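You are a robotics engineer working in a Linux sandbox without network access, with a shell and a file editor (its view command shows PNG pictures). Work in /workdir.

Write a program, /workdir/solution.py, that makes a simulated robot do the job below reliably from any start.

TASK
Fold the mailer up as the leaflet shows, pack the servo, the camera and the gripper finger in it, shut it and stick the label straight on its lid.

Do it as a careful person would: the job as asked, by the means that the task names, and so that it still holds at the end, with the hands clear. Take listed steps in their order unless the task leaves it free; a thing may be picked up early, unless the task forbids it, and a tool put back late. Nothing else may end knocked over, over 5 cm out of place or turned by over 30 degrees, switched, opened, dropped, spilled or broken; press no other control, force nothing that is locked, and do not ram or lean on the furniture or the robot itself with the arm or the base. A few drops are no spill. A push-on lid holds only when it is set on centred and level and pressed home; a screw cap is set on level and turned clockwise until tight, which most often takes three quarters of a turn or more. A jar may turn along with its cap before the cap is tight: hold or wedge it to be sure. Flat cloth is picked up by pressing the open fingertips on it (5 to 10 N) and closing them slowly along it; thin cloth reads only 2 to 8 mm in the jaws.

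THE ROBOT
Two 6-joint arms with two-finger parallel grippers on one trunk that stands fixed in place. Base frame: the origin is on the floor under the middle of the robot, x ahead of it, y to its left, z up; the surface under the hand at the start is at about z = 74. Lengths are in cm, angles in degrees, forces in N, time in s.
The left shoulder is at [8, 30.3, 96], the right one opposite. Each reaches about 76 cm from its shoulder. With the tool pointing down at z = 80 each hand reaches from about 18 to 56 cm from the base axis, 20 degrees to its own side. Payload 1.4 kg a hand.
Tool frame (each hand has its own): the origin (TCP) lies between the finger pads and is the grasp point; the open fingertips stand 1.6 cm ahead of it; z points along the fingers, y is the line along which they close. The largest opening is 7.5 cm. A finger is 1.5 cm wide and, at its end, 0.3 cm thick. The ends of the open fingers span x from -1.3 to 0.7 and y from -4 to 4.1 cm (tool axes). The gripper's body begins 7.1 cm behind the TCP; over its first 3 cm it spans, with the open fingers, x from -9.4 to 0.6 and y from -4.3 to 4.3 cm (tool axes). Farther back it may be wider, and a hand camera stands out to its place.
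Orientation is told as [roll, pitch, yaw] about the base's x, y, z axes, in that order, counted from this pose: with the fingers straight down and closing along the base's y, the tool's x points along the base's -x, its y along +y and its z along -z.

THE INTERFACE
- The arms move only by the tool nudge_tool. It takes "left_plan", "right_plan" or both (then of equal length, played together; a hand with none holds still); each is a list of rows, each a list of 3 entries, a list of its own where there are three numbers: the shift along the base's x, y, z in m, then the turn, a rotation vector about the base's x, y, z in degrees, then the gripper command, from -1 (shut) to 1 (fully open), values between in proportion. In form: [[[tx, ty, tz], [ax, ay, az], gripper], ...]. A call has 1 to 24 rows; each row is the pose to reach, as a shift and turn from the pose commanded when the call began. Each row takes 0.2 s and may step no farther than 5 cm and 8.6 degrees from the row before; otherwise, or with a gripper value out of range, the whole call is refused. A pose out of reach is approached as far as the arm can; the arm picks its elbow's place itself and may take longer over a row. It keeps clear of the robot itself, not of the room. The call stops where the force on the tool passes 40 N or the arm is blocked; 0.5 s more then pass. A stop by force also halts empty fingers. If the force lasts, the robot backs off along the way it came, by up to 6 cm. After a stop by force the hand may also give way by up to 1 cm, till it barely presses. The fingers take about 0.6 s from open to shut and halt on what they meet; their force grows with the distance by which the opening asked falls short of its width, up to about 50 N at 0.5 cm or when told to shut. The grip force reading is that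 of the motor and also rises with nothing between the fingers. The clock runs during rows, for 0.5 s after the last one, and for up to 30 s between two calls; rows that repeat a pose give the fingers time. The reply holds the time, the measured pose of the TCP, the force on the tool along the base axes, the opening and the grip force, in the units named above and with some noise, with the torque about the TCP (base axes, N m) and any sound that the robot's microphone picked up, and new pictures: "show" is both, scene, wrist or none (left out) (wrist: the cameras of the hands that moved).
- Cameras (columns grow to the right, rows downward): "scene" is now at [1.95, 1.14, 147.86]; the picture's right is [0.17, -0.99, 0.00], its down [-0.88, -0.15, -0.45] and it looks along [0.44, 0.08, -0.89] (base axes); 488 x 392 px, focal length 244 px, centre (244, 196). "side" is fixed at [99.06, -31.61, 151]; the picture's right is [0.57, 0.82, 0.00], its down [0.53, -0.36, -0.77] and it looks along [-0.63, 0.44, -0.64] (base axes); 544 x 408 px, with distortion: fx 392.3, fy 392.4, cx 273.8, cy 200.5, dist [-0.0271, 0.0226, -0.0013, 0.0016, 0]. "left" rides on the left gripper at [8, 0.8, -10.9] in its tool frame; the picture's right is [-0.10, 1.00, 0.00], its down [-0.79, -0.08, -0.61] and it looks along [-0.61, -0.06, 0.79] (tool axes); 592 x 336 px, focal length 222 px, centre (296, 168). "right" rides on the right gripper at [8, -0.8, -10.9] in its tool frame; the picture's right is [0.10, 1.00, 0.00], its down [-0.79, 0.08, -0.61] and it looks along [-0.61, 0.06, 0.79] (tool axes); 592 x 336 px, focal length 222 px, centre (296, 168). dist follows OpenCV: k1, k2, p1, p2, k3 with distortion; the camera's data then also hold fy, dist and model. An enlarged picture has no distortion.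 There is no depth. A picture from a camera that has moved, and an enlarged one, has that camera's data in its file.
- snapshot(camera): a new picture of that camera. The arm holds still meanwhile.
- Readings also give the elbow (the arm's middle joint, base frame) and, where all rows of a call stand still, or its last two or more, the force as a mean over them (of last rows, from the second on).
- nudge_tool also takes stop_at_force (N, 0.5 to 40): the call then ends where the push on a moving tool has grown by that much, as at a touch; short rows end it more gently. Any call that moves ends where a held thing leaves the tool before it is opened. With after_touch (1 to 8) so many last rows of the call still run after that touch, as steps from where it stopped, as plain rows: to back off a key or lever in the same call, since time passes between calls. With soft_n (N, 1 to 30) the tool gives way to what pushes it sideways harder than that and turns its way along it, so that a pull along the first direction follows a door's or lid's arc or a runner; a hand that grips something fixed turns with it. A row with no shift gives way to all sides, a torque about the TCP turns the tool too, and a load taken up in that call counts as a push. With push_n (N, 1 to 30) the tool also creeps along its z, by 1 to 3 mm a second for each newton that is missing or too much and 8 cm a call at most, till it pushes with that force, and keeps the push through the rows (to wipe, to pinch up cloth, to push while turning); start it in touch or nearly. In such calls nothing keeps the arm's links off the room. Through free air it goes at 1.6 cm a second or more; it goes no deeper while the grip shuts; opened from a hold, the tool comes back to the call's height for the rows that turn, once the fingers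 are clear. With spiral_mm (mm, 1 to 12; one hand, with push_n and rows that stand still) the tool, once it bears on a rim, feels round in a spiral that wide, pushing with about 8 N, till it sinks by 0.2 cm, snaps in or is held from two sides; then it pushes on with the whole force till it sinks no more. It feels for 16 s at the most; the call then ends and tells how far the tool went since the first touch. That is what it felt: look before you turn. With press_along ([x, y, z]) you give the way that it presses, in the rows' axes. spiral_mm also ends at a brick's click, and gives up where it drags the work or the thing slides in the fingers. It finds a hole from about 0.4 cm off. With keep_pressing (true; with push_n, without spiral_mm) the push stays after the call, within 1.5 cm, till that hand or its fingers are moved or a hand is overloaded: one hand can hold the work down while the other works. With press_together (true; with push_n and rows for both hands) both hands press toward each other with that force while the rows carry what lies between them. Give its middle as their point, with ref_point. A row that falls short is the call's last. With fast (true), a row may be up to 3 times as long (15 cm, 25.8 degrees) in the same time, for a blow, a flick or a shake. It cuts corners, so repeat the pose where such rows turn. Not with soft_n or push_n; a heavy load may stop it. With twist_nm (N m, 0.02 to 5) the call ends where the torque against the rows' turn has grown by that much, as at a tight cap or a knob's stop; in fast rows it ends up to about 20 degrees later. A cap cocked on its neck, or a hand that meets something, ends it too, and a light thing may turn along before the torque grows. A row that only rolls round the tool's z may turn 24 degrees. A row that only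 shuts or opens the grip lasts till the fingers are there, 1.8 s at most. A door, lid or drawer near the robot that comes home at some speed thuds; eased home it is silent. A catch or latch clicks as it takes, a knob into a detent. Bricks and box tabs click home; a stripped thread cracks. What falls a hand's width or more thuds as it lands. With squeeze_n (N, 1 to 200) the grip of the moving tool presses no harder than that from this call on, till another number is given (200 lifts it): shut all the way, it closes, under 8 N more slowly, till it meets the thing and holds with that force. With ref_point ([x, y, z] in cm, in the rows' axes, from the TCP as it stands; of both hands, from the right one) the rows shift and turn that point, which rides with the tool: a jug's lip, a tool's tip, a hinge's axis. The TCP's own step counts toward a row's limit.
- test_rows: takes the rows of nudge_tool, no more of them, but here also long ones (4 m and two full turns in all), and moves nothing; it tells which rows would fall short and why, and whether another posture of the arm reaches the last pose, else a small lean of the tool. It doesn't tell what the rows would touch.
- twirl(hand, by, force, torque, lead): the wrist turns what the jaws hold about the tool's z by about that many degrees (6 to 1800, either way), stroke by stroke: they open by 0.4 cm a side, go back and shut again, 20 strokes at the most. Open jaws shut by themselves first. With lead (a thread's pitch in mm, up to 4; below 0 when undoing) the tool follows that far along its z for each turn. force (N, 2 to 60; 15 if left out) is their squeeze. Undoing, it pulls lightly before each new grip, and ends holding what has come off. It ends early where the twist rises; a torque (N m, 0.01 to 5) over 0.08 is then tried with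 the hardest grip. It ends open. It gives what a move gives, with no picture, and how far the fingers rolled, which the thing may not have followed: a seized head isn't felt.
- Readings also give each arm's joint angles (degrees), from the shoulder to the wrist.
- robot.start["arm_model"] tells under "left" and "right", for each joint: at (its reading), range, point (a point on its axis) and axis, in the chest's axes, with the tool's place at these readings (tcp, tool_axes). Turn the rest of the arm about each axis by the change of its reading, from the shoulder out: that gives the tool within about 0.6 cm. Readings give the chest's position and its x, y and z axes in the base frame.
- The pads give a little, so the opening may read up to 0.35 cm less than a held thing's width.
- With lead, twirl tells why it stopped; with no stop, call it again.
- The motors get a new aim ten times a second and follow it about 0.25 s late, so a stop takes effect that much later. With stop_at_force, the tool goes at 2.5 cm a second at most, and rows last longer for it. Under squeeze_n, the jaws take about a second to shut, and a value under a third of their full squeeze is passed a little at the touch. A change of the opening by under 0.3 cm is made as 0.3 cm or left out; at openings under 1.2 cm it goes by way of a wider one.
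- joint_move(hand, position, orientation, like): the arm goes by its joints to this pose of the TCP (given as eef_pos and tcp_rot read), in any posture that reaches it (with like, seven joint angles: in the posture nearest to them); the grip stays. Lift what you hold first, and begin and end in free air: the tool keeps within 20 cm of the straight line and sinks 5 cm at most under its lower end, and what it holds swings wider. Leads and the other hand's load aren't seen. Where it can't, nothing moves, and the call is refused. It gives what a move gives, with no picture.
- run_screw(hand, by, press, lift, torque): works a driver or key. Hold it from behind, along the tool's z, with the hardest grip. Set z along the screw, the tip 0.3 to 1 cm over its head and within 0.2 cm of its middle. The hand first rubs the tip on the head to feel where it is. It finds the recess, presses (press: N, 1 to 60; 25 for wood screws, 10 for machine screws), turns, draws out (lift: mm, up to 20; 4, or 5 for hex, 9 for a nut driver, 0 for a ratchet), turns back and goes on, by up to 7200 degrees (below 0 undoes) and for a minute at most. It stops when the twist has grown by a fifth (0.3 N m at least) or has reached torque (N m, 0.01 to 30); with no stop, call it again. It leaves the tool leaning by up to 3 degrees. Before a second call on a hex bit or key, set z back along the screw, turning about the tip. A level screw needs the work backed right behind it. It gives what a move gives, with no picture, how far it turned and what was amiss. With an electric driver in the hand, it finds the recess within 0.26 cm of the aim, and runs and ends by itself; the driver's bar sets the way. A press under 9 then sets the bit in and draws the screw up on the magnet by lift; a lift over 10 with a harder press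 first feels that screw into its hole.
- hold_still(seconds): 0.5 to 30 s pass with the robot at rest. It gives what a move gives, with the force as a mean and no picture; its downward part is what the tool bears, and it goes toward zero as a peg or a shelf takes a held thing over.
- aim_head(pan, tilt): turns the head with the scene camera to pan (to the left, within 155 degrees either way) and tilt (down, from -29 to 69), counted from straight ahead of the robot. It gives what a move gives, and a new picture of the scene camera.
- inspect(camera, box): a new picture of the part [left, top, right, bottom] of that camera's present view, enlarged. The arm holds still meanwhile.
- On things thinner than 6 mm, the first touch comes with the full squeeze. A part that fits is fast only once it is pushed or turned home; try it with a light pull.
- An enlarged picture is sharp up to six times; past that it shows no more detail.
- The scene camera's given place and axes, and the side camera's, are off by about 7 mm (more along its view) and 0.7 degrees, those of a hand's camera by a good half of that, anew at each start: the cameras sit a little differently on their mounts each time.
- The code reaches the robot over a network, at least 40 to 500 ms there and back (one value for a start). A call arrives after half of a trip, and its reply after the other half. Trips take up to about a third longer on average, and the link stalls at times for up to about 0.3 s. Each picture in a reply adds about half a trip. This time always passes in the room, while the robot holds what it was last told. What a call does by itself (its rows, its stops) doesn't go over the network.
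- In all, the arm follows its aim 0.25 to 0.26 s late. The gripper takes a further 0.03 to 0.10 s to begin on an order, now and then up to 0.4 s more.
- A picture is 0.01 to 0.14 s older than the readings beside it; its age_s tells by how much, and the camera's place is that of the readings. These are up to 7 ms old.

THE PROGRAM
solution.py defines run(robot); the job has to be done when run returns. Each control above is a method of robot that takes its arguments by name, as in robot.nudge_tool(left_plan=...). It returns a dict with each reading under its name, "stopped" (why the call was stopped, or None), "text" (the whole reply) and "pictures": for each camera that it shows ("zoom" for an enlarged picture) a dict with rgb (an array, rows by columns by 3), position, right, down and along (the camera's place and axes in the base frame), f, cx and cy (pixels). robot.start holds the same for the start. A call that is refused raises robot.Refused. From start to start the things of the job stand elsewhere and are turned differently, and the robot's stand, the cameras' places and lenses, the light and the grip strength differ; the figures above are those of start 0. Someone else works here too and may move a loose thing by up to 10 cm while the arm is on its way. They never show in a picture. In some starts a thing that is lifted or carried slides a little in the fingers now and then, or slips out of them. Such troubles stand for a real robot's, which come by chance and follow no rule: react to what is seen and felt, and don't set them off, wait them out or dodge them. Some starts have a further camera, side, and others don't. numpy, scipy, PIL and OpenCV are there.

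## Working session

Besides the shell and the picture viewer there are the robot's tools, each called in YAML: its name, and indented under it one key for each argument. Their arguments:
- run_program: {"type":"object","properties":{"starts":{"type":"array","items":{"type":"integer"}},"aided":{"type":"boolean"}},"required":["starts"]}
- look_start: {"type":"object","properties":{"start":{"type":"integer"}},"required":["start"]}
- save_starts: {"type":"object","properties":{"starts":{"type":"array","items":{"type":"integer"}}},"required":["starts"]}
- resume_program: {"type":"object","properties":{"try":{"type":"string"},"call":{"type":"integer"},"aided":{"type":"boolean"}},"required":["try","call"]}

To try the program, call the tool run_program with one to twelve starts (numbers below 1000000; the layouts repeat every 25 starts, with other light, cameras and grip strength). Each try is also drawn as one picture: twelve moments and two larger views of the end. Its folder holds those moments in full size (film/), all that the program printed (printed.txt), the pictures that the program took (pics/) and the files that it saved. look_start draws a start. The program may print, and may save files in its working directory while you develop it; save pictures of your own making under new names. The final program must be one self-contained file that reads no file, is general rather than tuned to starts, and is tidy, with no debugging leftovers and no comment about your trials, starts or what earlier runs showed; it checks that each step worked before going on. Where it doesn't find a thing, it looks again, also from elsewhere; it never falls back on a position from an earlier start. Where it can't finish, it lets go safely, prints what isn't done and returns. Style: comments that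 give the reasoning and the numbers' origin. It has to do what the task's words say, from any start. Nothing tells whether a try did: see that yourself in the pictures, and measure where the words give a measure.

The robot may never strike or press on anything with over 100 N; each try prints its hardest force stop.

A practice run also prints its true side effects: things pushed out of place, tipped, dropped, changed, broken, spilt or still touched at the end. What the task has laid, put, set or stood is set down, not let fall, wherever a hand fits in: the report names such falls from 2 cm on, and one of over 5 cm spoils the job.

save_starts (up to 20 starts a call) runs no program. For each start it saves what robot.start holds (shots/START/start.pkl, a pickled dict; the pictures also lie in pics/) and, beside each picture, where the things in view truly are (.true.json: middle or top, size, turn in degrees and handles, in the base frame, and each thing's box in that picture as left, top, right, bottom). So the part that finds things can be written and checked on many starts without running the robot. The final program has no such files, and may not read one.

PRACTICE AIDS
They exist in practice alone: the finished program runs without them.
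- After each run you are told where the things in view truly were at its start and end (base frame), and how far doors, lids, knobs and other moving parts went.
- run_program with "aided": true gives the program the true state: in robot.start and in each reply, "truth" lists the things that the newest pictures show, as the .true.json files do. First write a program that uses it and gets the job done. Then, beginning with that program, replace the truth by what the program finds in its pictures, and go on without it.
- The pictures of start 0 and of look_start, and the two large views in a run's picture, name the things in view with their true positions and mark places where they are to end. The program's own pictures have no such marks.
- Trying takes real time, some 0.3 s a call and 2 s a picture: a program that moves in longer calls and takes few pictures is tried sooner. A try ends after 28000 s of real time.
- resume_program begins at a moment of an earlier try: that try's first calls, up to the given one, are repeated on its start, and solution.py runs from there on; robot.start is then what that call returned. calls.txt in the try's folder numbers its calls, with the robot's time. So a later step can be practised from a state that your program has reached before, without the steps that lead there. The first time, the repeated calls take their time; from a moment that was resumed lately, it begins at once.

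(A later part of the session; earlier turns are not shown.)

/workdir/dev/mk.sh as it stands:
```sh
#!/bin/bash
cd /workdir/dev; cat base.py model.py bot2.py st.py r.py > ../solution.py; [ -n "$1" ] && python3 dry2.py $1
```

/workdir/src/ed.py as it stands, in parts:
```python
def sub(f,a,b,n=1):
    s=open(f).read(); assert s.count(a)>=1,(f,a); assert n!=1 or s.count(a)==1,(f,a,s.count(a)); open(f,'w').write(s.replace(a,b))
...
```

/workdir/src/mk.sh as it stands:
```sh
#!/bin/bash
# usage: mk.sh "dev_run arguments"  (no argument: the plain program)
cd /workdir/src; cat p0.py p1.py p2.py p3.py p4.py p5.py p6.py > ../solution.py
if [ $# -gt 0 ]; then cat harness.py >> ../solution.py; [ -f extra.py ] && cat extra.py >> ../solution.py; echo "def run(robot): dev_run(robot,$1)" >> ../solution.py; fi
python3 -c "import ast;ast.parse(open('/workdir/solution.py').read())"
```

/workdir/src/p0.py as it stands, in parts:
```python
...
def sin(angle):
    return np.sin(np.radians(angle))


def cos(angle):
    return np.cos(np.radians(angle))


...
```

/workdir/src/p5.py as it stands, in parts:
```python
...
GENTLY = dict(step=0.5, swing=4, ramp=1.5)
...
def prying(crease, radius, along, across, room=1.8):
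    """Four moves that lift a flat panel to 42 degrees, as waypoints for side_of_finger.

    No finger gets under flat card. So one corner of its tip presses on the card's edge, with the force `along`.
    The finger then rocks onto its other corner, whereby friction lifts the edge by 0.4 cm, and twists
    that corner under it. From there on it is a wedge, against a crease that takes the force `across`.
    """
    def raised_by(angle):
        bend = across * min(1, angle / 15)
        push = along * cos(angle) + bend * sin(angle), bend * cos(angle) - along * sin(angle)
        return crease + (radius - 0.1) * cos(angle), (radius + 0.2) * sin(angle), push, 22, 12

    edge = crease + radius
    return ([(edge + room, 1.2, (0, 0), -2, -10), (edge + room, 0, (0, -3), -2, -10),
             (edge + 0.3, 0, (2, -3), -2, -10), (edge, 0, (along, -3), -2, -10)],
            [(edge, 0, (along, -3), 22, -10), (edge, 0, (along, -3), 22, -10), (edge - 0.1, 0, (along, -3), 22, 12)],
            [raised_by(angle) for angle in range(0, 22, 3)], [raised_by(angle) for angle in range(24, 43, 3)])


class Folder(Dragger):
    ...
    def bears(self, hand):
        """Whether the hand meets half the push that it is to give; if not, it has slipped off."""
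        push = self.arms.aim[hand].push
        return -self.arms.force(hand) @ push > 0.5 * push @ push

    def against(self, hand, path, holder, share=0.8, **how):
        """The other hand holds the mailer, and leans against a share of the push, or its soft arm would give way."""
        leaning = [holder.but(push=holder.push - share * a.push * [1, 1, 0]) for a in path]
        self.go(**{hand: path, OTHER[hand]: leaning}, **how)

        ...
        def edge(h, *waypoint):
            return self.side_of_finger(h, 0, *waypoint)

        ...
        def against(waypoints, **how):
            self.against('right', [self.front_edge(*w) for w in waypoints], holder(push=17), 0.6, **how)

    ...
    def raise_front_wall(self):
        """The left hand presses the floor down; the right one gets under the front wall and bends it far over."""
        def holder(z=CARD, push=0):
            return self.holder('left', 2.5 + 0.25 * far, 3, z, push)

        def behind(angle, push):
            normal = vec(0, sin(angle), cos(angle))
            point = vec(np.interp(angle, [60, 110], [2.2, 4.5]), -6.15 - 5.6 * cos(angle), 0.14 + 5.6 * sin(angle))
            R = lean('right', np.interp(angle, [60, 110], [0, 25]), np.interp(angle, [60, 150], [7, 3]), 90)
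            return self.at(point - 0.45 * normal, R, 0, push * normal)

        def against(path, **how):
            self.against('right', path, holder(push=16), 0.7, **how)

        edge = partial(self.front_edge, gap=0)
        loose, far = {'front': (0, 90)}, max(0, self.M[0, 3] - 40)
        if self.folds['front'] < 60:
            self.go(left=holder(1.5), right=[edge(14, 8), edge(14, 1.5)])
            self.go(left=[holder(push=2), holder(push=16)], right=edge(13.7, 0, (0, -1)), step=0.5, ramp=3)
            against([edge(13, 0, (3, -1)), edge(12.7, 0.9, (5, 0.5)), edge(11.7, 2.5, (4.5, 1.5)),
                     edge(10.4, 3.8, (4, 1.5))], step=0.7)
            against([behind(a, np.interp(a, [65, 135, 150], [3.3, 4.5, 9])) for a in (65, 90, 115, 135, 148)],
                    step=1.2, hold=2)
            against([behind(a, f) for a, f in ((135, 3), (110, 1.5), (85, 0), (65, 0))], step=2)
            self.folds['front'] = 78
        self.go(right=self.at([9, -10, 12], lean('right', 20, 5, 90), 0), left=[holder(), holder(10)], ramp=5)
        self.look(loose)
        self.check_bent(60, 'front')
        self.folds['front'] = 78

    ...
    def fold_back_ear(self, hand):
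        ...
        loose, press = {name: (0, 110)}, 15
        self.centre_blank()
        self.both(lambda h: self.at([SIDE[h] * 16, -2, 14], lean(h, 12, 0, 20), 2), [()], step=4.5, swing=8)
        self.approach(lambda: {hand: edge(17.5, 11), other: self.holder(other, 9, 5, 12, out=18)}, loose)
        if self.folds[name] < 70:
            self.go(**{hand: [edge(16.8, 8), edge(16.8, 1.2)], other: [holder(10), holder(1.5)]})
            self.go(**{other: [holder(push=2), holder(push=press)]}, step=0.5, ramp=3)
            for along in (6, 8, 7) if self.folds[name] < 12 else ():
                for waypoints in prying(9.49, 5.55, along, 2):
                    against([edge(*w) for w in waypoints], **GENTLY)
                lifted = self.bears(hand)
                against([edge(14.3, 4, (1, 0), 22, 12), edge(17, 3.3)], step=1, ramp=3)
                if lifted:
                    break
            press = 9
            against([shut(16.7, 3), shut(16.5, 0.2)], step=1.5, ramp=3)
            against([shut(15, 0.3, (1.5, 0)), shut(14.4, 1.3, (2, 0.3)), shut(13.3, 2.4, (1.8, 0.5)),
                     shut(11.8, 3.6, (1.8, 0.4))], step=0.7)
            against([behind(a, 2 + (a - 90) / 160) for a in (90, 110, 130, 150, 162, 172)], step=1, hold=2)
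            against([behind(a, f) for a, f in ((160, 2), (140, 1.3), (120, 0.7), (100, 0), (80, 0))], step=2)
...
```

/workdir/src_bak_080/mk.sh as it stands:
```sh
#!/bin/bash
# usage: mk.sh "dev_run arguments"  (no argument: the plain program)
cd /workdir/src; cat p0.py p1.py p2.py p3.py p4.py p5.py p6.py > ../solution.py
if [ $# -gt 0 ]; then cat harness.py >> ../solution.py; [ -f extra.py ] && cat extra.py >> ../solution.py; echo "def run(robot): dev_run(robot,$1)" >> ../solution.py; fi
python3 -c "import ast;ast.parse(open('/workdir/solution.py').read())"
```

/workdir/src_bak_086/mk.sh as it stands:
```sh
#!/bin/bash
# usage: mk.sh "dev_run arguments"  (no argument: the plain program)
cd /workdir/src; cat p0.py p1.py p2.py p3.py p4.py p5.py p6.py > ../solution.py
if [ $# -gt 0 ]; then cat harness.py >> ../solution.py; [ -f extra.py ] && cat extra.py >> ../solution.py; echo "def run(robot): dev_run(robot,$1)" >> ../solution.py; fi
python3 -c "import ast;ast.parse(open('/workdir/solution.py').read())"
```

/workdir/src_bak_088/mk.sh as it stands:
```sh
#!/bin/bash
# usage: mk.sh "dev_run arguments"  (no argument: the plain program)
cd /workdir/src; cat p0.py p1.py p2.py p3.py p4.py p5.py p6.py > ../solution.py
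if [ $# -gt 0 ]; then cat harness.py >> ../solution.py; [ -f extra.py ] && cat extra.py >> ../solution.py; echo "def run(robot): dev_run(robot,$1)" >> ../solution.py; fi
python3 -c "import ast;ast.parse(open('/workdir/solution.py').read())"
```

```bash
cd /workdir; ls runs | tail -12; cut -c1-230 runs/106_*/log.txt | head -70
```

```text
095_start166
096_start166
097_start166
098_start161
099_start166
100_start166
101_start166
102_start166
103_start166
104_start166
105_start166
106_start161
RESUME ('088_start161', (7, 0), None, 9) 0.0
=== 7,0 folding the left back ear call 184 t 0 21:06:43
185 LOOK [ 39.   -3.9 -92.3] err [-0.1  0.2 -0.3] n 164  
186   l[-16.0,-2.0,13.9] e[0,0,-0.1] F[-1,-3,0] g1.99 r[16.0,-2.1,14.0] e[0,-0.1,0] F[-1,-3,-1] g2.02  MAI(39.1,-4.1,0.1,-92) SER(40.6,30.1,0.9,180) CAM(52.6,21.8,0.9,-1) GRI(37.0,38.7,0.9,13) LAB(37.0,-49.2,7.5,-83) Rfe=92 Lfe=93
187   l[-17.4,9.4,11.1] e[0.1,0.4,0.1] F[2,2,0] g3.00 r[9.2,4.7,12.1] e[0.2,-0.3,0.1] F[1,-3,0] g00  
188 LOOK [ 39.   -3.9 -92.2] err [-0.1  0.2 -0.2] n 257  {'Lbe': 0}
189   l[-16.6,9.0,1.4] e[0.2,0,0.1] F[-1,-1,0] g3.00 r[2.5,5.0,1.6] e[0,0,0.1] F[1,0,0] g00  
190   r[3.0,4.7,0.3] e[0.5,-0.3,0] F[2,0,19] g00  
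191   l[-14.7,9.0,0.3] e[0.3,0,0.2] F[-6,2,4] g3.04 r[2.8,4.6,0.3] e[0.3,-0.4,0] F[5,0,18] g00  
192   l[-14.8,8.7,0.4] e[0.1,-0.3,0.2] F[-6,1,4] g3.04 r[2.8,4.6,0.3] e[0.3,-0.4,0] F[6,0,17] g00  Lbe=4 
193   l[-14.4,8.8,2.2] e[0.1,-0.2,-0.1] F[-6,-2,0] g3.04 r[2.7,4.6,0.3] e[0.2,-0.4,0] F[6,2,17] g00  Lbe=22 
194   l[-11.6,8.7,4.3] e[1.9,-0.3,0.2] F[-3,-2,0] g3.01 a[0,-3,-1] r[2.8,4.6,0.3] e[0.3,-0.4,0] F[6,1,19] g00  Lbe=65 
195   l[-16.9,8.9,3.4] e[0.1,-0.1,0.1] F[0,-3,0] g3.00 r[3.0,4.7,0.2] e[0.5,-0.3,0] F[1,0,16] g00  Lbe=30 
196   l[-16.4,8.9,0.3] e[0.1,-0.1,0] F[0,1,2] g00 r[2.9,4.7,0.3] e[0.4,-0.3,0] F[1,-2,11] g00  
197   l[-11.2,9.1,3.6] e[0.6,0.1,-0.1] F[0,0,-3] g00 r[2.8,4.7,0.3] e[0.3,-0.3,0] F[2,0,12] g00  Lbe=73 
198   l[-5.3,9.0,1.1] e[0,0,-0.2] F[-2,-1,1] g00 r[2.9,4.7,0.3] e[0.4,-0.3,0] F[1,1,11] g00  Lbe=172 
199   l[-10.9,8.8,4.1] e[-0.2,-0.2,-0.3] F[2,2,0] g00 r[2.9,4.7,0.3] e[0.4,-0.3,0] F[1,1,12] g00  Lbe=92 
200   l[-20.1,9.0,11.9] e[-0.1,0,-0.1] F[1,1,0] g00 r[12.1,2.9,11.9] e[0.1,-0.1,-0.1] F[0,2,0] g00  
201 LOOK [ 39.   -3.9 -92.3] err [-0.1  0.2  0.7] n 281  {'Lbe': 91}
=== 8,0 folding the right back ear call 201 t 395 21:07:56
202 LOOK [ 39.   -3.9 -92.3] err [-0.1  0.2  0.7] n 283  
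203   l[-15.9,-2.1,14.0] e[0.1,-0.1,0] F[-1,2,0] g1.99 r[16.2,-2.0,14.0] e[0.2,0,0] F[0,0,0] g1.99  
204   l[-9.0,4.9,11.9] e[0,-0.1,-0.1] F[-2,-2,0] g00 r[17.5,8.7,11.0] e[0,-0.3,-0.1] F[1,-3,0] g3.00  
205 LOOK [ 39.   -3.9 -92.3] err [-0.1  0.2  0.7] n 264  {'Rbe': 1}
206   l[-2.3,4.9,1.5] e[0.2,-0.1,0] F[0,-1,0] g00 r[16.7,8.9,1.2] e[-0.1,-0.1,0] F[-1,0,0] g3.00  
207   l[-2.8,4.6,0.1] e[-0.3,-0.4,-0.2] F[0,1,17] g00  
208   l[-2.4,4.5,0.2] e[0.1,-0.5,-0.1] F[-6,-1,16] g00 r[15.1,9.2,0.3] e[0.1,0.2,0.2] F[7,-1,3] g3.04  
209   l[-2.4,4.5,0.2] e[0.1,-0.5,-0.1] F[-6,0,17] g00 r[15.1,8.9,0.4] e[0.2,-0.1,0.1] F[6,1,3] g3.04  Rbe=4 
210   l[-2.4,4.5,0.2] e[0.1,-0.5,-0.1] F[-5,0,16] g00 r[14.6,9.0,2.3] e[0,0,0.1] F[7,0,1] g3.04  Rbe=25 
211   l[-2.4,4.5,0.2] e[0.1,-0.5,-0.1] F[-4,1,17] g00 r[11.6,8.8,4.3] e[-2.0,-0.2,0.2] F[1,1,0] g3.01 a[0,3,2]  Rbe=67 
212   l[-2.6,4.4,0.1] e[-0.1,-0.6,-0.2] F[0,0,16] g00 r[17.0,8.8,3.4] e[0,-0.2,0] F[0,-2,0] g3.00  Rbe=32 
213   l[-2.3,4.4,0.2] e[0.2,-0.6,0] F[-6,-1,16] g00 r[14.6,9.1,0.3] e[-0.4,0.1,0.2] F[9,-3,4] g3.06  Rbe=14 
214   l[-2.3,4.4,0.2] e[0.2,-0.6,0] F[-6,-1,15] g00 r[11.4,8.5,0.6] e[-3.5,-0.5,0.3] F[1,0,0] g2.97 a[0,6,4]  Rbe=54 
215   l[-2.3,4.4,0.2] e[0.2,-0.6,0] F[-7,-1,15] g00 r[10.6,8.6,2.6] e[-4.0,-0.4,0.3] F[1,1,-2] g2.97 a[0,7,4]  Rbe=70 
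216   l[-2.3,4.4,0.2] e[0.2,-0.6,-0.1] F[-5,0,17] g00 r[10.6,7.9,3.5] e[-2.9,-1.1,-0.6] F[1,0,-2] g2.97 a[-2,5,3]  Rbe=75 
217   l[-2.6,4.4,0.1] e[-0.1,-0.6,-0.2] F[0,0,15] g00 r[17.0,8.8,3.4] e[0,-0.2,0.1] F[0,-2,0] g2.95  Rbe=38 
218   l[-2.3,4.4,0.2] e[0.2,-0.6,0] F[-6,1,17] g00 r[14.7,9.2,0.3] e[-0.4,0.2,0.3] F[8,-1,4] g3.01  Rbe=14 
219   l[-2.3,4.4,0.2] e[0.2,-0.6,0] F[-6,1,16] g00 r[11.9,8.6,0.5] e[-3.0,-0.4,0.3] F[0,2,-1] g2.97 a[0,5,3]  Rbe=49 
220   l[-2.3,4.4,0.2] e[0.2,-0.6,0] F[-6,-1,15] g00 r[11.0,8.9,2.8] e[-3.6,-0.1,0.5] F[1,0,-2] g2.97 a[0,6,3]  Rbe=66 
221   l[-2.3,4.4,0.2] e[0.2,-0.6,-0.1] F[-5,-2,15] g00 r[10.9,8.1,3.7] e[-2.7,-0.9,-0.4] F[3,0,-1] g2.97 a[-2,5,3]  Rbe=73 
222   l[-2.6,4.5,0.2] e[-0.1,-0.5,-0.1] F[-1,1,15] g00 r[17.1,8.9,3.5] e[0.1,-0.1,0.1] F[0,-3,0] g2.95  Rbe=36 
223   l[-2.5,4.5,0.3] e[0,-0.5,0] F[-1,0,10] g00 r[16.6,9.0,0.4] e[0.1,0,0.1] F[-1,0,0] g00  
224   l[-2.5,4.5,0.3] e[0,-0.5,0] F[-1,1,12] g00 r[11.1,9.0,3.6] e[-0.7,0,0] F[1,0,-1] g00  Rbe=75 
225   l[-2.6,4.5,0.3] e[-0.1,-0.5,0] F[-1,0,10] g00 r[5.2,9.1,1.1] e[-0.1,0.1,-0.2] F[1,0,1] g00  Rbe=172 
226   l[-2.6,4.6,0.3] e[-0.1,-0.4,0] F[0,-1,10] g00 r[10.9,8.9,4.2] e[0.2,-0.1,-0.1] F[-1,2,0] g00  Rbe=91 
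227   l[-12.0,3.1,11.9] e[0,0.1,-0.1] F[2,3,0] g00 r[20.1,8.8,11.9] e[0.1,-0.2,-0.1] F[0,3,-1] g00  
228 LOOK [ 39.1  -4.  -92.1] err [-0.   0.2 -0.1] n 286  {'Rbe': 91}
=== end call 228 t 461 21:10:20
STATE Rfe=92 Lfe=93 F=76 Li=36 Lt=1 Lo=0 Ro=0 Rt=1 Ri=36 Lbe=91 Rbe=91 Lw=0 B=0 lid=0 Rw=0
```

```bash
cd /workdir/src; cat ed.py; python3 - <<'EOF'
from ed import *
sub('p5.py','''    that corner under it. From there on it is a wedge, against a crease that takes the force `across`.
    """
    def raised_by(angle):
        bend = across * min(1, angle / 15)
        push = along * cos(angle) + bend * sin(angle), bend * cos(angle) - along * sin(angle)
''','''    that corner under it. From there on it is a wedge, against a crease that takes the force `across`;
    the steeper the panel, the less it bears along its length before the wedge slides.
    """
    def raised_by(angle):
        bend = across * min(1, angle / 15)
        press = min(along, across * cos(angle - 5) / max(0.01, sin(angle - 5)))
        push = press * cos(angle) + bend * sin(angle), bend * cos(angle) - press * sin(angle)
''')
sub('p5.py','''                for waypoints in prying(9.49, 5.55, along, 2):
                    against([edge(*w) for w in waypoints], **GENTLY)
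                lifted = self.bears(hand)
                against(''','''                for waypoints in prying(9.49, 5.55, along, 2):
                    lifted = self.bears(hand)    # at the last, with the ear at 21 degrees
                    against([edge(*w) for w in waypoints], **GENTLY)
                against(''')
EOF
./mk.sh "tries=3"; timeout 900 python3 dry.py "[0]" -q 2>&1 | tail -20 | cut -c1-200
```

```text
def sub(f,a,b,n=1):
    s=open(f).read(); assert s.count(a)>=1,(f,a); assert n!=1 or s.count(a)==1,(f,a,s.count(a)); open(f,'w').write(s.replace(a,b))
def between(f,a,b,new):
    s=open(f).read(); i=s.index(a); j=s.index(b,i) if b else len(s); open(f,'w').write(s[:i]+new+s[j:])
#### layout 0
   stroke [ 29.7   6.8 -85. ] -> [ 40.   2. -90.]
   take servo (0, 22, -1.2)
   take camera (180, 22, -1.2)
   take gripper finger (180, 39, 2.2)
   ok 290 507 work [ 40.   2. -90.]
```

```bash
cd /workdir/src; python3 - <<'EOF'
from ed import *
sub('p5.py','''                for waypoints in prying(9.49, 5.55, along, 2):
                    lifted = self.bears(hand)    # at the last, with the ear at 21 degrees
                    against([edge(*w) for w in waypoints], **GENTLY)
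                against(''','''                *first, last = ([edge(*w) for w in waypoints] for waypoints in prying(9.49, 5.55, along, 2))
                for path in first:
                    against(path, **GENTLY)
                lifted = self.bears(hand)
                against(last, **GENTLY)
                against(''')
EOF
./mk.sh "resume=[('088_start166',(4,0),None,5),('088_start161',(7,0),None,9)],tries=1"; python3 -c "
import sys; sys.path.insert(0,'/workdir'); import os; os.chdir('/tmp'); import solution"
```

```text
(no output)
```

resume_program:
  try: "088_start166"
  call: 98
  aided: true

```text
start 166: the program ran to its end; ended at 226 s after 19 calls; force stops 0; side effects: none; picture: runs/107_start166/film.png
truly, at the start (base frame, cm): mailer middle [47.6, -10.9, 74.1], turned -113.0 degrees; servo middle [41.4, 41.0, 74.9], turned 12.0 degrees; mailer inside top [48.0, -11.1, 74.3], turned -113.0 degrees; camera middle [39.4, 15.8, 74.9], turned 131.0 degrees; gripper finger middle [53.7, 34.1, 74.9], turned -50.0 degrees; label middle [56.3, -36.9, 81.5], turned -120.0 degrees; mailer right inner wall middle [39.7, -30.0, 74.1], turned to 0.0 degrees (shut 90.0, open 0.0); mailer right wall top middle [41.1, -26.6, 74.1], turned to 0.0 degrees (shut 90.0, open 0.0); mailer left front ear middle [43.6, 4.0, 74.1], turned to -0.0 degrees (shut 90.0, open 0.0); mailer right outer wall middle [42.5, -23.1, 74.1], turned to 0.0 degrees (shut 90.0, open 0.0); mailer right front ear middle [34.2, -18.6, 74.1], turned to -0.0 degrees (shut 90.0, open 0.0); mailer right back ear middle [51.6, -25.8, 74.1], turned to 0.0 degrees (shut 90.0, open 0.0); mailer front wall middle [38.8, -7.3, 74.1], turned to 0.0 degrees (shut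 90.0, open 0.0); label feeder middle [60.0, -39.0, 77.7], turned -120.0 degrees; mailer left wall top middle [54.1, 4.8, 74.1], turned to 0.0 degrees (shut 90.0, open 0.0); mailer left inner wall middle [55.6, 8.2, 74.1], turned to 0.0 degrees (shut 90.0, open 0.0)
truly, at the end (base frame, cm): mailer middle [46.4, 1.7, 74.1], turned -89.0 degrees; servo middle [41.4, 41.0, 74.9], turned 12.0 degrees; mailer inside top [46.8, 1.7, 74.3], turned -89.0 degrees; camera middle [35.5, 33.7, 74.9], turned -150.0 degrees; gripper finger middle [53.7, 34.1, 74.9], turned -50.0 degrees; label middle [56.3, -36.9, 81.5], turned -120.0 degrees; mailer right front ear middle [39.6, -10.8, 77.3], turned to -1.1 degrees (shut 90.0, open 0.0); mailer front wall middle [39.3, 1.5, 77.4], turned to 74.3 degrees (shut 90.0, open 0.0); mailer back wall middle [55.9, 1.9, 74.2], turned to 0.0 degrees (shut 90.0, open 0.0); mailer left outer wall middle [46.0, 14.9, 74.2], turned to 0.0 degrees (shut 90.0, open 0.0); mailer left front ear middle [39.0, 13.7, 77.3], turned to -1.1 degrees (shut 90.0, open 0.0); mailer left back ear middle [55.5, 14.2, 74.2], turned to 0.2 degrees (shut 90.0, open 0.0); mailer left wall top middle [45.9, 18.7, 74.2], turned to 1.1 degrees (shut 90.0, open 0.0); mailer left inner wall middle [45.9, 21.6, 76.2], turned to 37.3 degrees (shut 90.0, open 0.0); mailer right outer wall middle [46.7, -11.6, 74.2], turned to 0.5 degrees (shut 90.0, open 0.0); mailer right inner wall middle [46.9, -17.7, 76.8], turned to 49.9 degrees (shut 90.0, open 0.0)
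truly, parts that move: mailer right inner wall turns from 90 (shut) to 0 (open) degrees: 0 at the start, 0 to 50.5 on the way, 49.9 at the end; mailer right wall top turns from 90 (shut) to 0 (open) degrees: 0 at the start, 0 to 1.3 on the way, 1 at the end; mailer left front ear turns from 90 (shut) to 0 (open) degrees: -0 at the start, -9.5 to -0 on the way, -1.1 at the end; mailer right outer wall turns from 90 (shut) to 0 (open) degrees: 0 at the start, 0 to 1.7 on the way, 0.5 at the end; mailer right front ear turns from 90 (shut) to 0 (open) degrees: -0 at the start, -9.5 to -0 on the way, -1.1 at the end; mailer right back ear turns from 90 (shut) to 0 (open) degrees: 0 at the start, 0 to 0 on the way, 0 at the end; mailer front wall turns from 90 (shut) to 0 (open) degrees: 0 at the start, 0 to 139.6 on the way, 74.3 at the end; mailer left wall top turns from 90 (shut) to 0 (open) degrees: 0 at the start, 0 to 1.2 on the way, 1.1 at the end
```

```bash
cd /workdir; cut -c1-230 runs/107_*/log.txt | head -40; cd src; ./mk.sh "tries=3"
```

```text
RESUME ('088_start166', (4, 0), None, 5) 0.09999999999999432
=== 4,0 raising the front wall call 98 t 0 21:12:44
99   l[-2.5,3.0,10] e[0,0,0] F[0,-1,0] g00 r[2.2,-13.4,12.2] e[-0.2,0.1,0.2] F[-1,0,1] g3.01  MAI(46.0,1.9,0.2,-91) SER(41.4,41.0,0.9,12) CAM(35.5,33.7,0.9,-150) GRI(53.7,34.1,0.9,-50) LAB(56.3,-36.9,7.5,-120) Li=38 
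100 LOOK [ 45.4   1.8 -90.6] err [-0.6 -0.1  0.4] n 140  {'F': 0}
101   l[-2.6,2.8,1.4] e[-0.1,-0.2,-0.1] F[1,0,0] g00 r[2.5,-14.3,1.2] e[0.1,-0.1,0] F[0,-1,0] g3.01  
102   l[-2.8,2.4,0] e[-0.3,-0.6,-0.3] F[0,0,19] g00  
103   l[-2.6,2.1,-0.1] e[-0.1,-0.9,-0.3] F[-1,3,18] g00 r[2.5,-12.4,0.4] e[0.1,0.4,0.4] F[3,-9,4] g3.06  
104   l[-2.6,2.1,-0.1] e[-0.1,-0.9,-0.4] F[0,4,17] g00 r[2.5,-12.4,0.5] e[0.1,0.3,0.3] F[0,-9,5] g3.07  F=4 
105   l[-2.6,2.1,-0.1] e[-0.1,-0.9,-0.4] F[0,2,18] g00 r[2.6,-11.8,2.5] e[0.2,0.5,-0.2] F[1,-8,-3] g3.07  F=20 
106   l[-2.6,2.2,-0.1] e[-0.1,-0.8,-0.4] F[0,2,16] g00 r[2.8,-10.6,4.5] e[0.4,0.4,-0.3] F[0,-5,-3] g3.06  MAI(46.2,1.8,0.1,-89) F=40 
107   l[-2.7,2.5,0] e[-0.2,-0.5,-0.3] F[0,1,18] g00 r[2.4,-14.1,3.8] e[0,0.1,-0.1] F[1,-1,0] g3.01  F=16 
108   l[-2.5,2.6,0.6] e[0,-0.4,0.3] F[-1,-2,1] g00  
109   l[-2.7,2.9,9.8] e[-0.2,-0.1,-0.2] F[0,-1,-1] g00 r[2.2,-13.5,12.0] e[-0.2,0,0] F[1,1,0] g3.01  
110 LOOK [ 45.7   1.7 -89.4] err [-0.5 -0.1 -0.4] n 134  {'F': 15}
=== 4,1 raising the front wall call 110 t 209 21:13:43
111   l[-4.1,3.0,1.5] e[-0.2,0,0] F[0,0,0] g00 r[2.5,-14.0,1.5] e[0.1,0,0] F[1,0,0] g00  
112   l[-4.4,2.8,0] e[-0.5,-0.2,-0.3] F[-1,0,17] g00 r[2.5,-13.9,0.2] e[0.1,-0.2,0.2] F[1,-1,4] g00  
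113   l[-4.3,2.6,-0.1] e[-0.4,-0.4,-0.3] F[1,2,17] g00 r[2.3,-10.3,3.9] e[-0.1,0.1,0.1] F[1,-4,-2] g00  F=50 
114   l[-4.3,2.6,-0.1] e[-0.4,-0.4,-0.3] F[0,4,17] g00 r[4.1,-1.9,3.8] e[-0.4,-0.3,0.3] F[-1,-6,6] g00  F=140 Rfe=-10 Lfe=-10 
115   l[-4.3,2.8,0] e[-0.4,-0.2,-0.3] F[0,1,17] g00 r[2.4,-8.9,5.1] e[0,0,0] F[1,-1,0] g00  F=74 Rfe=-1 Lfe=-1 
116   l[-4.1,2.9,9.8] e[-0.2,-0.1,-0.2] F[-1,-2,-1] g00 r[9.1,-9.9,11.9] e[0.1,0.1,-0.1] F[-1,1,-1] g00  Ri=50 
117 LOOK [ 45.8   1.7 -88.6] err [-0.6 -0.   0.4] n 233  {'F': 63}
=== end call 117 t 226 21:14:19
STATE B=0 F=74 Lo=0 Lbe=0 Rfe=-1 Lt=1 Lfe=-1 Li=37 Ro=0 lid=-0 Lw=0 Rt=1 Ri=50
```

```bash
cd /workdir/src; sed -i "s/if self.folds\['front'\] < 60:/if self.folds['front'] < 50:/; s/self.check_bent(60, 'front')/self.check_bent(50, 'front')/" p5.py; ./mk.sh "tries=3"; (cd /tmp; python3 -c "
import sys; sys.path.insert(0,'/workdir'); import solution"); cp -r /workdir/src /workdir/src_bak_108
```

```text
(no output)
```

run_program:
  starts: [175,191,192,186,183,190,197,177,180,193,194,198]
  aided: true

```text
start 175: the program ran to its end; ended at 469 s after 214 calls; force stops 1, the hardest at 40 N; side effects: spares box left back ear is still touched; picture: runs/108_start175/film.png
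truly, at the start (base frame, cm): mailer middle [29.7, 6.8, 74.1], turned -85.0 degrees; servo middle [48.8, 37.9, 74.9], turned -69.0 degrees; mailer inside top [30.1, 6.8, 74.3], turned -85.0 degrees; camera middle [38.9, 36.8, 74.9], turned -149.0 degrees; gripper finger middle [41.4, 46.7, 74.9], turned -156.0 degrees; label middle [41.7, -27.7, 81.5], turned -99.0 degrees; mailer right outer wall middle [30.8, -6.4, 74.1], turned to 0.0 degrees (shut 90.0, open 0.0); mailer right front ear middle [21.4, -6.3, 74.1], turned to 0.0 degrees (shut 90.0, open 0.0); mailer right wall top middle [31.2, -10.1, 74.1], turned to 0.0 degrees (shut 90.0, open 0.0); mailer front wall middle [20.2, 5.9, 74.1], turned to 0.0 degrees (shut 90.0, open 0.0); mailer right inner wall middle [31.5, -13.8, 74.1], turned to 0.0 degrees (shut 90.0, open 0.0); mailer right back ear middle [40.1, -4.6, 74.1], turned to 0.0 degrees (shut 90.0, open 0.0); mailer back wall middle [39.2, 7.6, 74.1], turned to -0.0 degrees (shut 90.0, open 0.0); mailer left front ear middle [19.2, 18.1, 74.1], turned to 0.0 degrees (shut 90.0, open 0.0); mailer left outer wall middle [28.5, 20.0, 74.1], turned to 0.0 degrees (shut 90.0, open 0.0); mailer right lid wing middle [49.6, -2.7, 74.1], turned to 0.0 degrees (shut 90.0, open 0.0)
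truly, at the end (base frame, cm): mailer middle [38.3, 9.8, 74.1], turned -89.0 degrees; servo middle [48.8, 37.9, 74.9], turned -69.0 degrees; mailer inside top [38.7, 9.8, 74.3], turned -89.0 degrees; camera middle [33.0, 41.8, 74.9], turned -150.0 degrees; gripper finger middle [41.4, 46.7, 74.9], turned -156.0 degrees; label middle [41.7, -27.7, 81.5], turned -99.0 degrees; mailer left back ear middle [41.4, 19.3, 77.3], turned to 90.7 degrees (shut 90.0, open 0.0); mailer left outer wall middle [38.1, 23.0, 74.2], turned to 0.1 degrees (shut 90.0, open 0.0); mailer left front ear middle [33.9, 19.2, 78.0], turned to 90.4 degrees (shut 90.0, open 0.0); mailer left wall top middle [38.0, 26.7, 74.2], turned to 13.7 degrees (shut 90.0, open 0.0); mailer left lid wing middle [43.9, 21.1, 87.0], turned to 1.0 degrees (shut 90.0, open 0.0); mailer back wall middle [44.3, 9.8, 77.6], turned to 91.8 degrees (shut 90.0, open 0.0); mailer left inner wall middle [38.0, 30.1, 75.7], turned to 10.9 degrees (shut 90.0, open 0.0); mailer right lid wing middle [44.3, -1.4, 87.0], turned to 0.2 degrees (shut 90.0, open 0.0); mailer front wall middle [31.3, 9.6, 77.4], turned to 75.6 degrees (shut 90.0, open 0.0); mailer lid middle [44.1, 9.8, 86.9], turned to -0.5 degrees (shut 90.0, open 0.0)
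truly, parts that move: mailer right outer wall turns from 90 (shut) to 0 (open) degrees: 0 at the start, 0 to 24 on the way, 5.6 at the end; mailer right front ear turns from 90 (shut) to 0 (open) degrees: 0 at the start, -11.4 to 172 on the way, 92.6 at the end; mailer right wall top turns from 90 (shut) to 0 (open) degrees: 0 at the start, 0 to 29.1 on the way, 13 at the end; mailer front wall turns from 90 (shut) to 0 (open) degrees: 0 at the start, 0 to 140.5 on the way, 75.6 at the end; mailer right inner wall turns from 90 (shut) to 0 (open) degrees: 0 at the start, 0 to 24.1 on the way, 10.4 at the end; mailer right back ear turns from 90 (shut) to 0 (open) degrees: 0 at the start, 0 to 172 on the way, 90.3 at the end; mailer back wall turns from 90 (shut) to 0 (open) degrees: -0 at the start, -0.1 to 91.8 on the way, 91.8 at the end; mailer left front ear turns from 90 (shut) to 0 (open) degrees: 0 at the start, -11.4 to 172 on the way, 90.4 at the end
STOP PicklingError("Can't pickle <class '<run_path>.Aim'>: import of module '<run_path>' failed")

start 191: the program ran to its end; ended at 394 s after 182 calls; force stops 0; side effects: spares box left back ear is still touched; picture: runs/108_start191/film.png
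truly, at the start (base frame, cm): mailer middle [47.6, -10.9, 74.1], turned -113.0 degrees; servo middle [41.4, 41.1, 74.9], turned 12.0 degrees; mailer inside top [48.0, -11.0, 74.3], turned -113.0 degrees; camera middle [39.4, 15.8, 74.9], turned 131.0 degrees; gripper finger middle [53.7, 34.1, 74.9], turned -50.0 degrees; label middle [56.3, -36.9, 81.5], turned -120.0 degrees; mailer left front ear middle [43.6, 4.0, 74.1], turned to -0.0 degrees (shut 90.0, open 0.0); mailer right inner wall middle [39.7, -30.0, 74.1], turned to 0.0 degrees (shut 90.0, open 0.0); mailer right wall top middle [41.1, -26.6, 74.1], turned to 0.0 degrees (shut 90.0, open 0.0); mailer front wall middle [38.8, -7.2, 74.1], turned to 0.0 degrees (shut 90.0, open 0.0); mailer left wall top middle [54.1, 4.8, 74.1], turned to 0.0 degrees (shut 90.0, open 0.0); mailer left inner wall middle [55.6, 8.2, 74.1], turned to 0.0 degrees (shut 90.0, open 0.0); mailer right outer wall middle [42.6, -23.1, 74.1], turned to 0.0 degrees (shut 90.0, open 0.0); mailer left outer wall middle [52.7, 1.4, 74.1], turned to 0.0 degrees (shut 90.0, open 0.0); mailer right front ear middle [34.2, -18.6, 74.1], turned to -0.0 degrees (shut 90.0, open 0.0); mailer right back ear middle [51.6, -25.8, 74.1], turned to 0.0 degrees (shut 90.0, open 0.0)
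truly, at the end (base frame, cm): mailer middle [39.3, -1.3, 74.1], turned -93.0 degrees; servo middle [41.4, 41.1, 74.9], turned 12.0 degrees; mailer inside top [39.7, -1.4, 74.3], turned -93.0 degrees; camera middle [37.9, 32.0, 74.9], turned 180.0 degrees; gripper finger middle [53.7, 34.1, 74.9], turned -50.0 degrees; label middle [56.3, -36.9, 81.5], turned -120.0 degrees; mailer left back ear middle [43.1, 7.9, 77.5], turned to 91.2 degrees (shut 90.0, open 0.0); mailer left outer wall middle [39.9, 11.9, 74.2], turned to 0.1 degrees (shut 90.0, open 0.0); mailer left front ear middle [35.3, 8.2, 78.0], turned to 92.4 degrees (shut 90.0, open 0.0); mailer left wall top middle [40.0, 15.6, 74.2], turned to 8.2 degrees (shut 90.0, open 0.0); mailer left lid wing middle [46.0, 9.6, 87.0], turned to 1.1 degrees (shut 90.0, open 0.0); mailer back wall middle [45.5, -1.6, 77.6], turned to 89.2 degrees (shut 90.0, open 0.0); mailer left inner wall middle [40.2, 18.8, 76.0], turned to 22.2 degrees (shut 90.0, open 0.0); mailer right lid wing middle [45.1, -12.9, 87.0], turned to 0.3 degrees (shut 90.0, open 0.0); mailer front wall middle [32.2, -1.0, 77.4], turned to 74.5 degrees (shut 90.0, open 0.0); mailer lid middle [45.6, -1.6, 86.9], turned to -0.2 degrees (shut 90.0, open 0.0)
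truly, parts that move: mailer left front ear turns from 90 (shut) to 0 (open) degrees: -0 at the start, -10.6 to 172 on the way, 92.4 at the end; mailer right inner wall turns from 90 (shut) to 0 (open) degrees: 0 at the start, 0 to 37.1 on the way, 16.3 at the end; mailer right wall top turns from 90 (shut) to 0 (open) degrees: 0 at the start, 0 to 24.7 on the way, 9.5 at the end; mailer front wall turns from 90 (shut) to 0 (open) degrees: 0 at the start, 0 to 140.1 on the way, 74.5 at the end; mailer left wall top turns from 90 (shut) to 0 (open) degrees: 0 at the start, 0 to 23.7 on the way, 8.2 at the end; mailer left inner wall turns from 90 (shut) to 0 (open) degrees: 0 at the start, 0 to 50.7 on the way, 22.2 at the end; mailer right outer wall turns from 90 (shut) to 0 (open) degrees: 0 at the start, 0 to 16.8 on the way, 2.1 at the end; mailer left outer wall turns from 90 (shut) to 0 (open) degrees: 0 at the start, 0 to 13 on the way, 0.1 at the end
STOP PicklingError("Can't pickle <class '<run_path>.Aim'>: import of module '<run_path>' failed")

start 192: the program ran to its end; ended at 423 s after 225 calls; force stops 0; side effects: spares box left back ear is still touched; picture: runs/108_start192/film.png
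truly, at the start (base frame, cm): mailer middle [52.0, -23.9, 74.1], turned 22.0 degrees; servo middle [28.2, 13.5, 74.9], turned -163.0 degrees; mailer inside top [51.8, -23.6, 74.3], turned 22.0 degrees; camera middle [45.5, 13.7, 74.9], turned 113.0 degrees; gripper finger middle [40.7, 31.3, 74.9], turned 42.0 degrees; label middle [43.3, -46.0, 81.5], turned -120.0 degrees; mailer left back ear middle [37.1, -19.7, 74.1], turned to 0.0 degrees (shut 90.0, open 0.0); mailer left wall top middle [36.2, -30.2, 74.1], turned to 0.0 degrees (shut 90.0, open 0.0); mailer left outer wall middle [39.7, -28.8, 74.1], turned to 0.0 degrees (shut 90.0, open 0.0); mailer left inner wall middle [32.8, -31.6, 74.1], turned to 0.0 degrees (shut 90.0, open 0.0); mailer left lid wing middle [34.5, -10.4, 74.1], turned to 0.0 degrees (shut 90.0, open 0.0); mailer tuck flap middle [41.6, 2.1, 74.1], turned to -0.0 degrees (shut 90.0, open 0.0); mailer back wall middle [48.4, -15.1, 74.1], turned to -0.0 degrees (shut 90.0, open 0.0); mailer lid middle [45.0, -6.3, 74.1], turned to -0.0 degrees (shut 90.0, open 0.0); mailer left front ear middle [44.1, -37.2, 74.1], turned to -0.0 degrees (shut 90.0, open 0.0); mailer front wall middle [55.5, -32.8, 74.1], turned to 0.0 degrees (shut 90.0, open 0.0)
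truly, at the end (base frame, cm): mailer middle [38.8, -4.6, 74.1], turned -92.0 degrees; servo middle [32.5, 32.0, 74.9], turned -179.0 degrees; mailer inside top [39.2, -4.6, 74.3], turned -92.0 degrees; camera middle [50.5, 24.0, 74.9], turned -179.0 degrees; gripper finger middle [40.7, 31.3, 74.9], turned 42.0 degrees; label middle [43.3, -46.0, 81.5], turned -120.0 degrees; mailer left back ear middle [42.5, 4.7, 77.4], turned to 90.2 degrees (shut 90.0, open 0.0); mailer left outer wall middle [39.2, 8.6, 74.2], turned to 0.2 degrees (shut 90.0, open 0.0); mailer left front ear middle [34.8, 4.9, 78.0], turned to 92.1 degrees (shut 90.0, open 0.0); mailer left wall top middle [39.4, 12.4, 74.2], turned to 8.3 degrees (shut 90.0, open 0.0); mailer back wall middle [44.9, -4.8, 77.6], turned to 89.6 degrees (shut 90.0, open 0.0); mailer left lid wing middle [45.3, 6.4, 87.0], turned to 1.1 degrees (shut 90.0, open 0.0); mailer left inner wall middle [39.5, 15.4, 76.2], turned to 25.9 degrees (shut 90.0, open 0.0); mailer front wall middle [31.7, -4.4, 77.4], turned to 75.2 degrees (shut 90.0, open 0.0); mailer right lid wing middle [44.6, -16.1, 87.0], turned to 0.2 degrees (shut 90.0, open 0.0); mailer lid middle [45.0, -4.8, 86.9], turned to 0.0 degrees (shut 90.0, open 0.0)
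truly, parts that move: mailer left back ear turns from 90 (shut) to 0 (open) degrees: 0 at the start, -0.1 to 172 on the way, 90.2 at the end; mailer left wall top turns from 90 (shut) to 0 (open) degrees: 0 at the start, 0 to 22.6 on the way, 8.3 at the end; mailer left outer wall turns from 90 (shut) to 0 (open) degrees: 0 at the start, 0 to 10.8 on the way, 0.2 at the end; mailer left inner wall turns from 90 (shut) to 0 (open) degrees: 0 at the start, 0 to 57.7 on the way, 25.9 at the end; mailer left lid wing turns from 90 (shut) to 0 (open) degrees: 0 at the start, 0 to 1.2 on the way, 1.1 at the end; mailer tuck flap turns from 90 (shut) to 0 (open) degrees: -0 at the start, -0 to 0.2 on the way, 0.2 at the end; mailer back wall turns from 90 (shut) to 0 (open) degrees: -0 at the start, -0.1 to 89.6 on the way, 89.6 at the end; mailer lid turns from 90 (shut) to 0 (open) degrees: -0 at the start, -0 to -0 on the way, 0 at the end
STOP PicklingError("Can't pickle <class '<run_path>.Aim'>: import of module '<run_path>' failed")

start 186: the program ran to its end; ended at 49 s after 29 calls; force stops 0; side effects: none; picture: runs/108_start186/film.png
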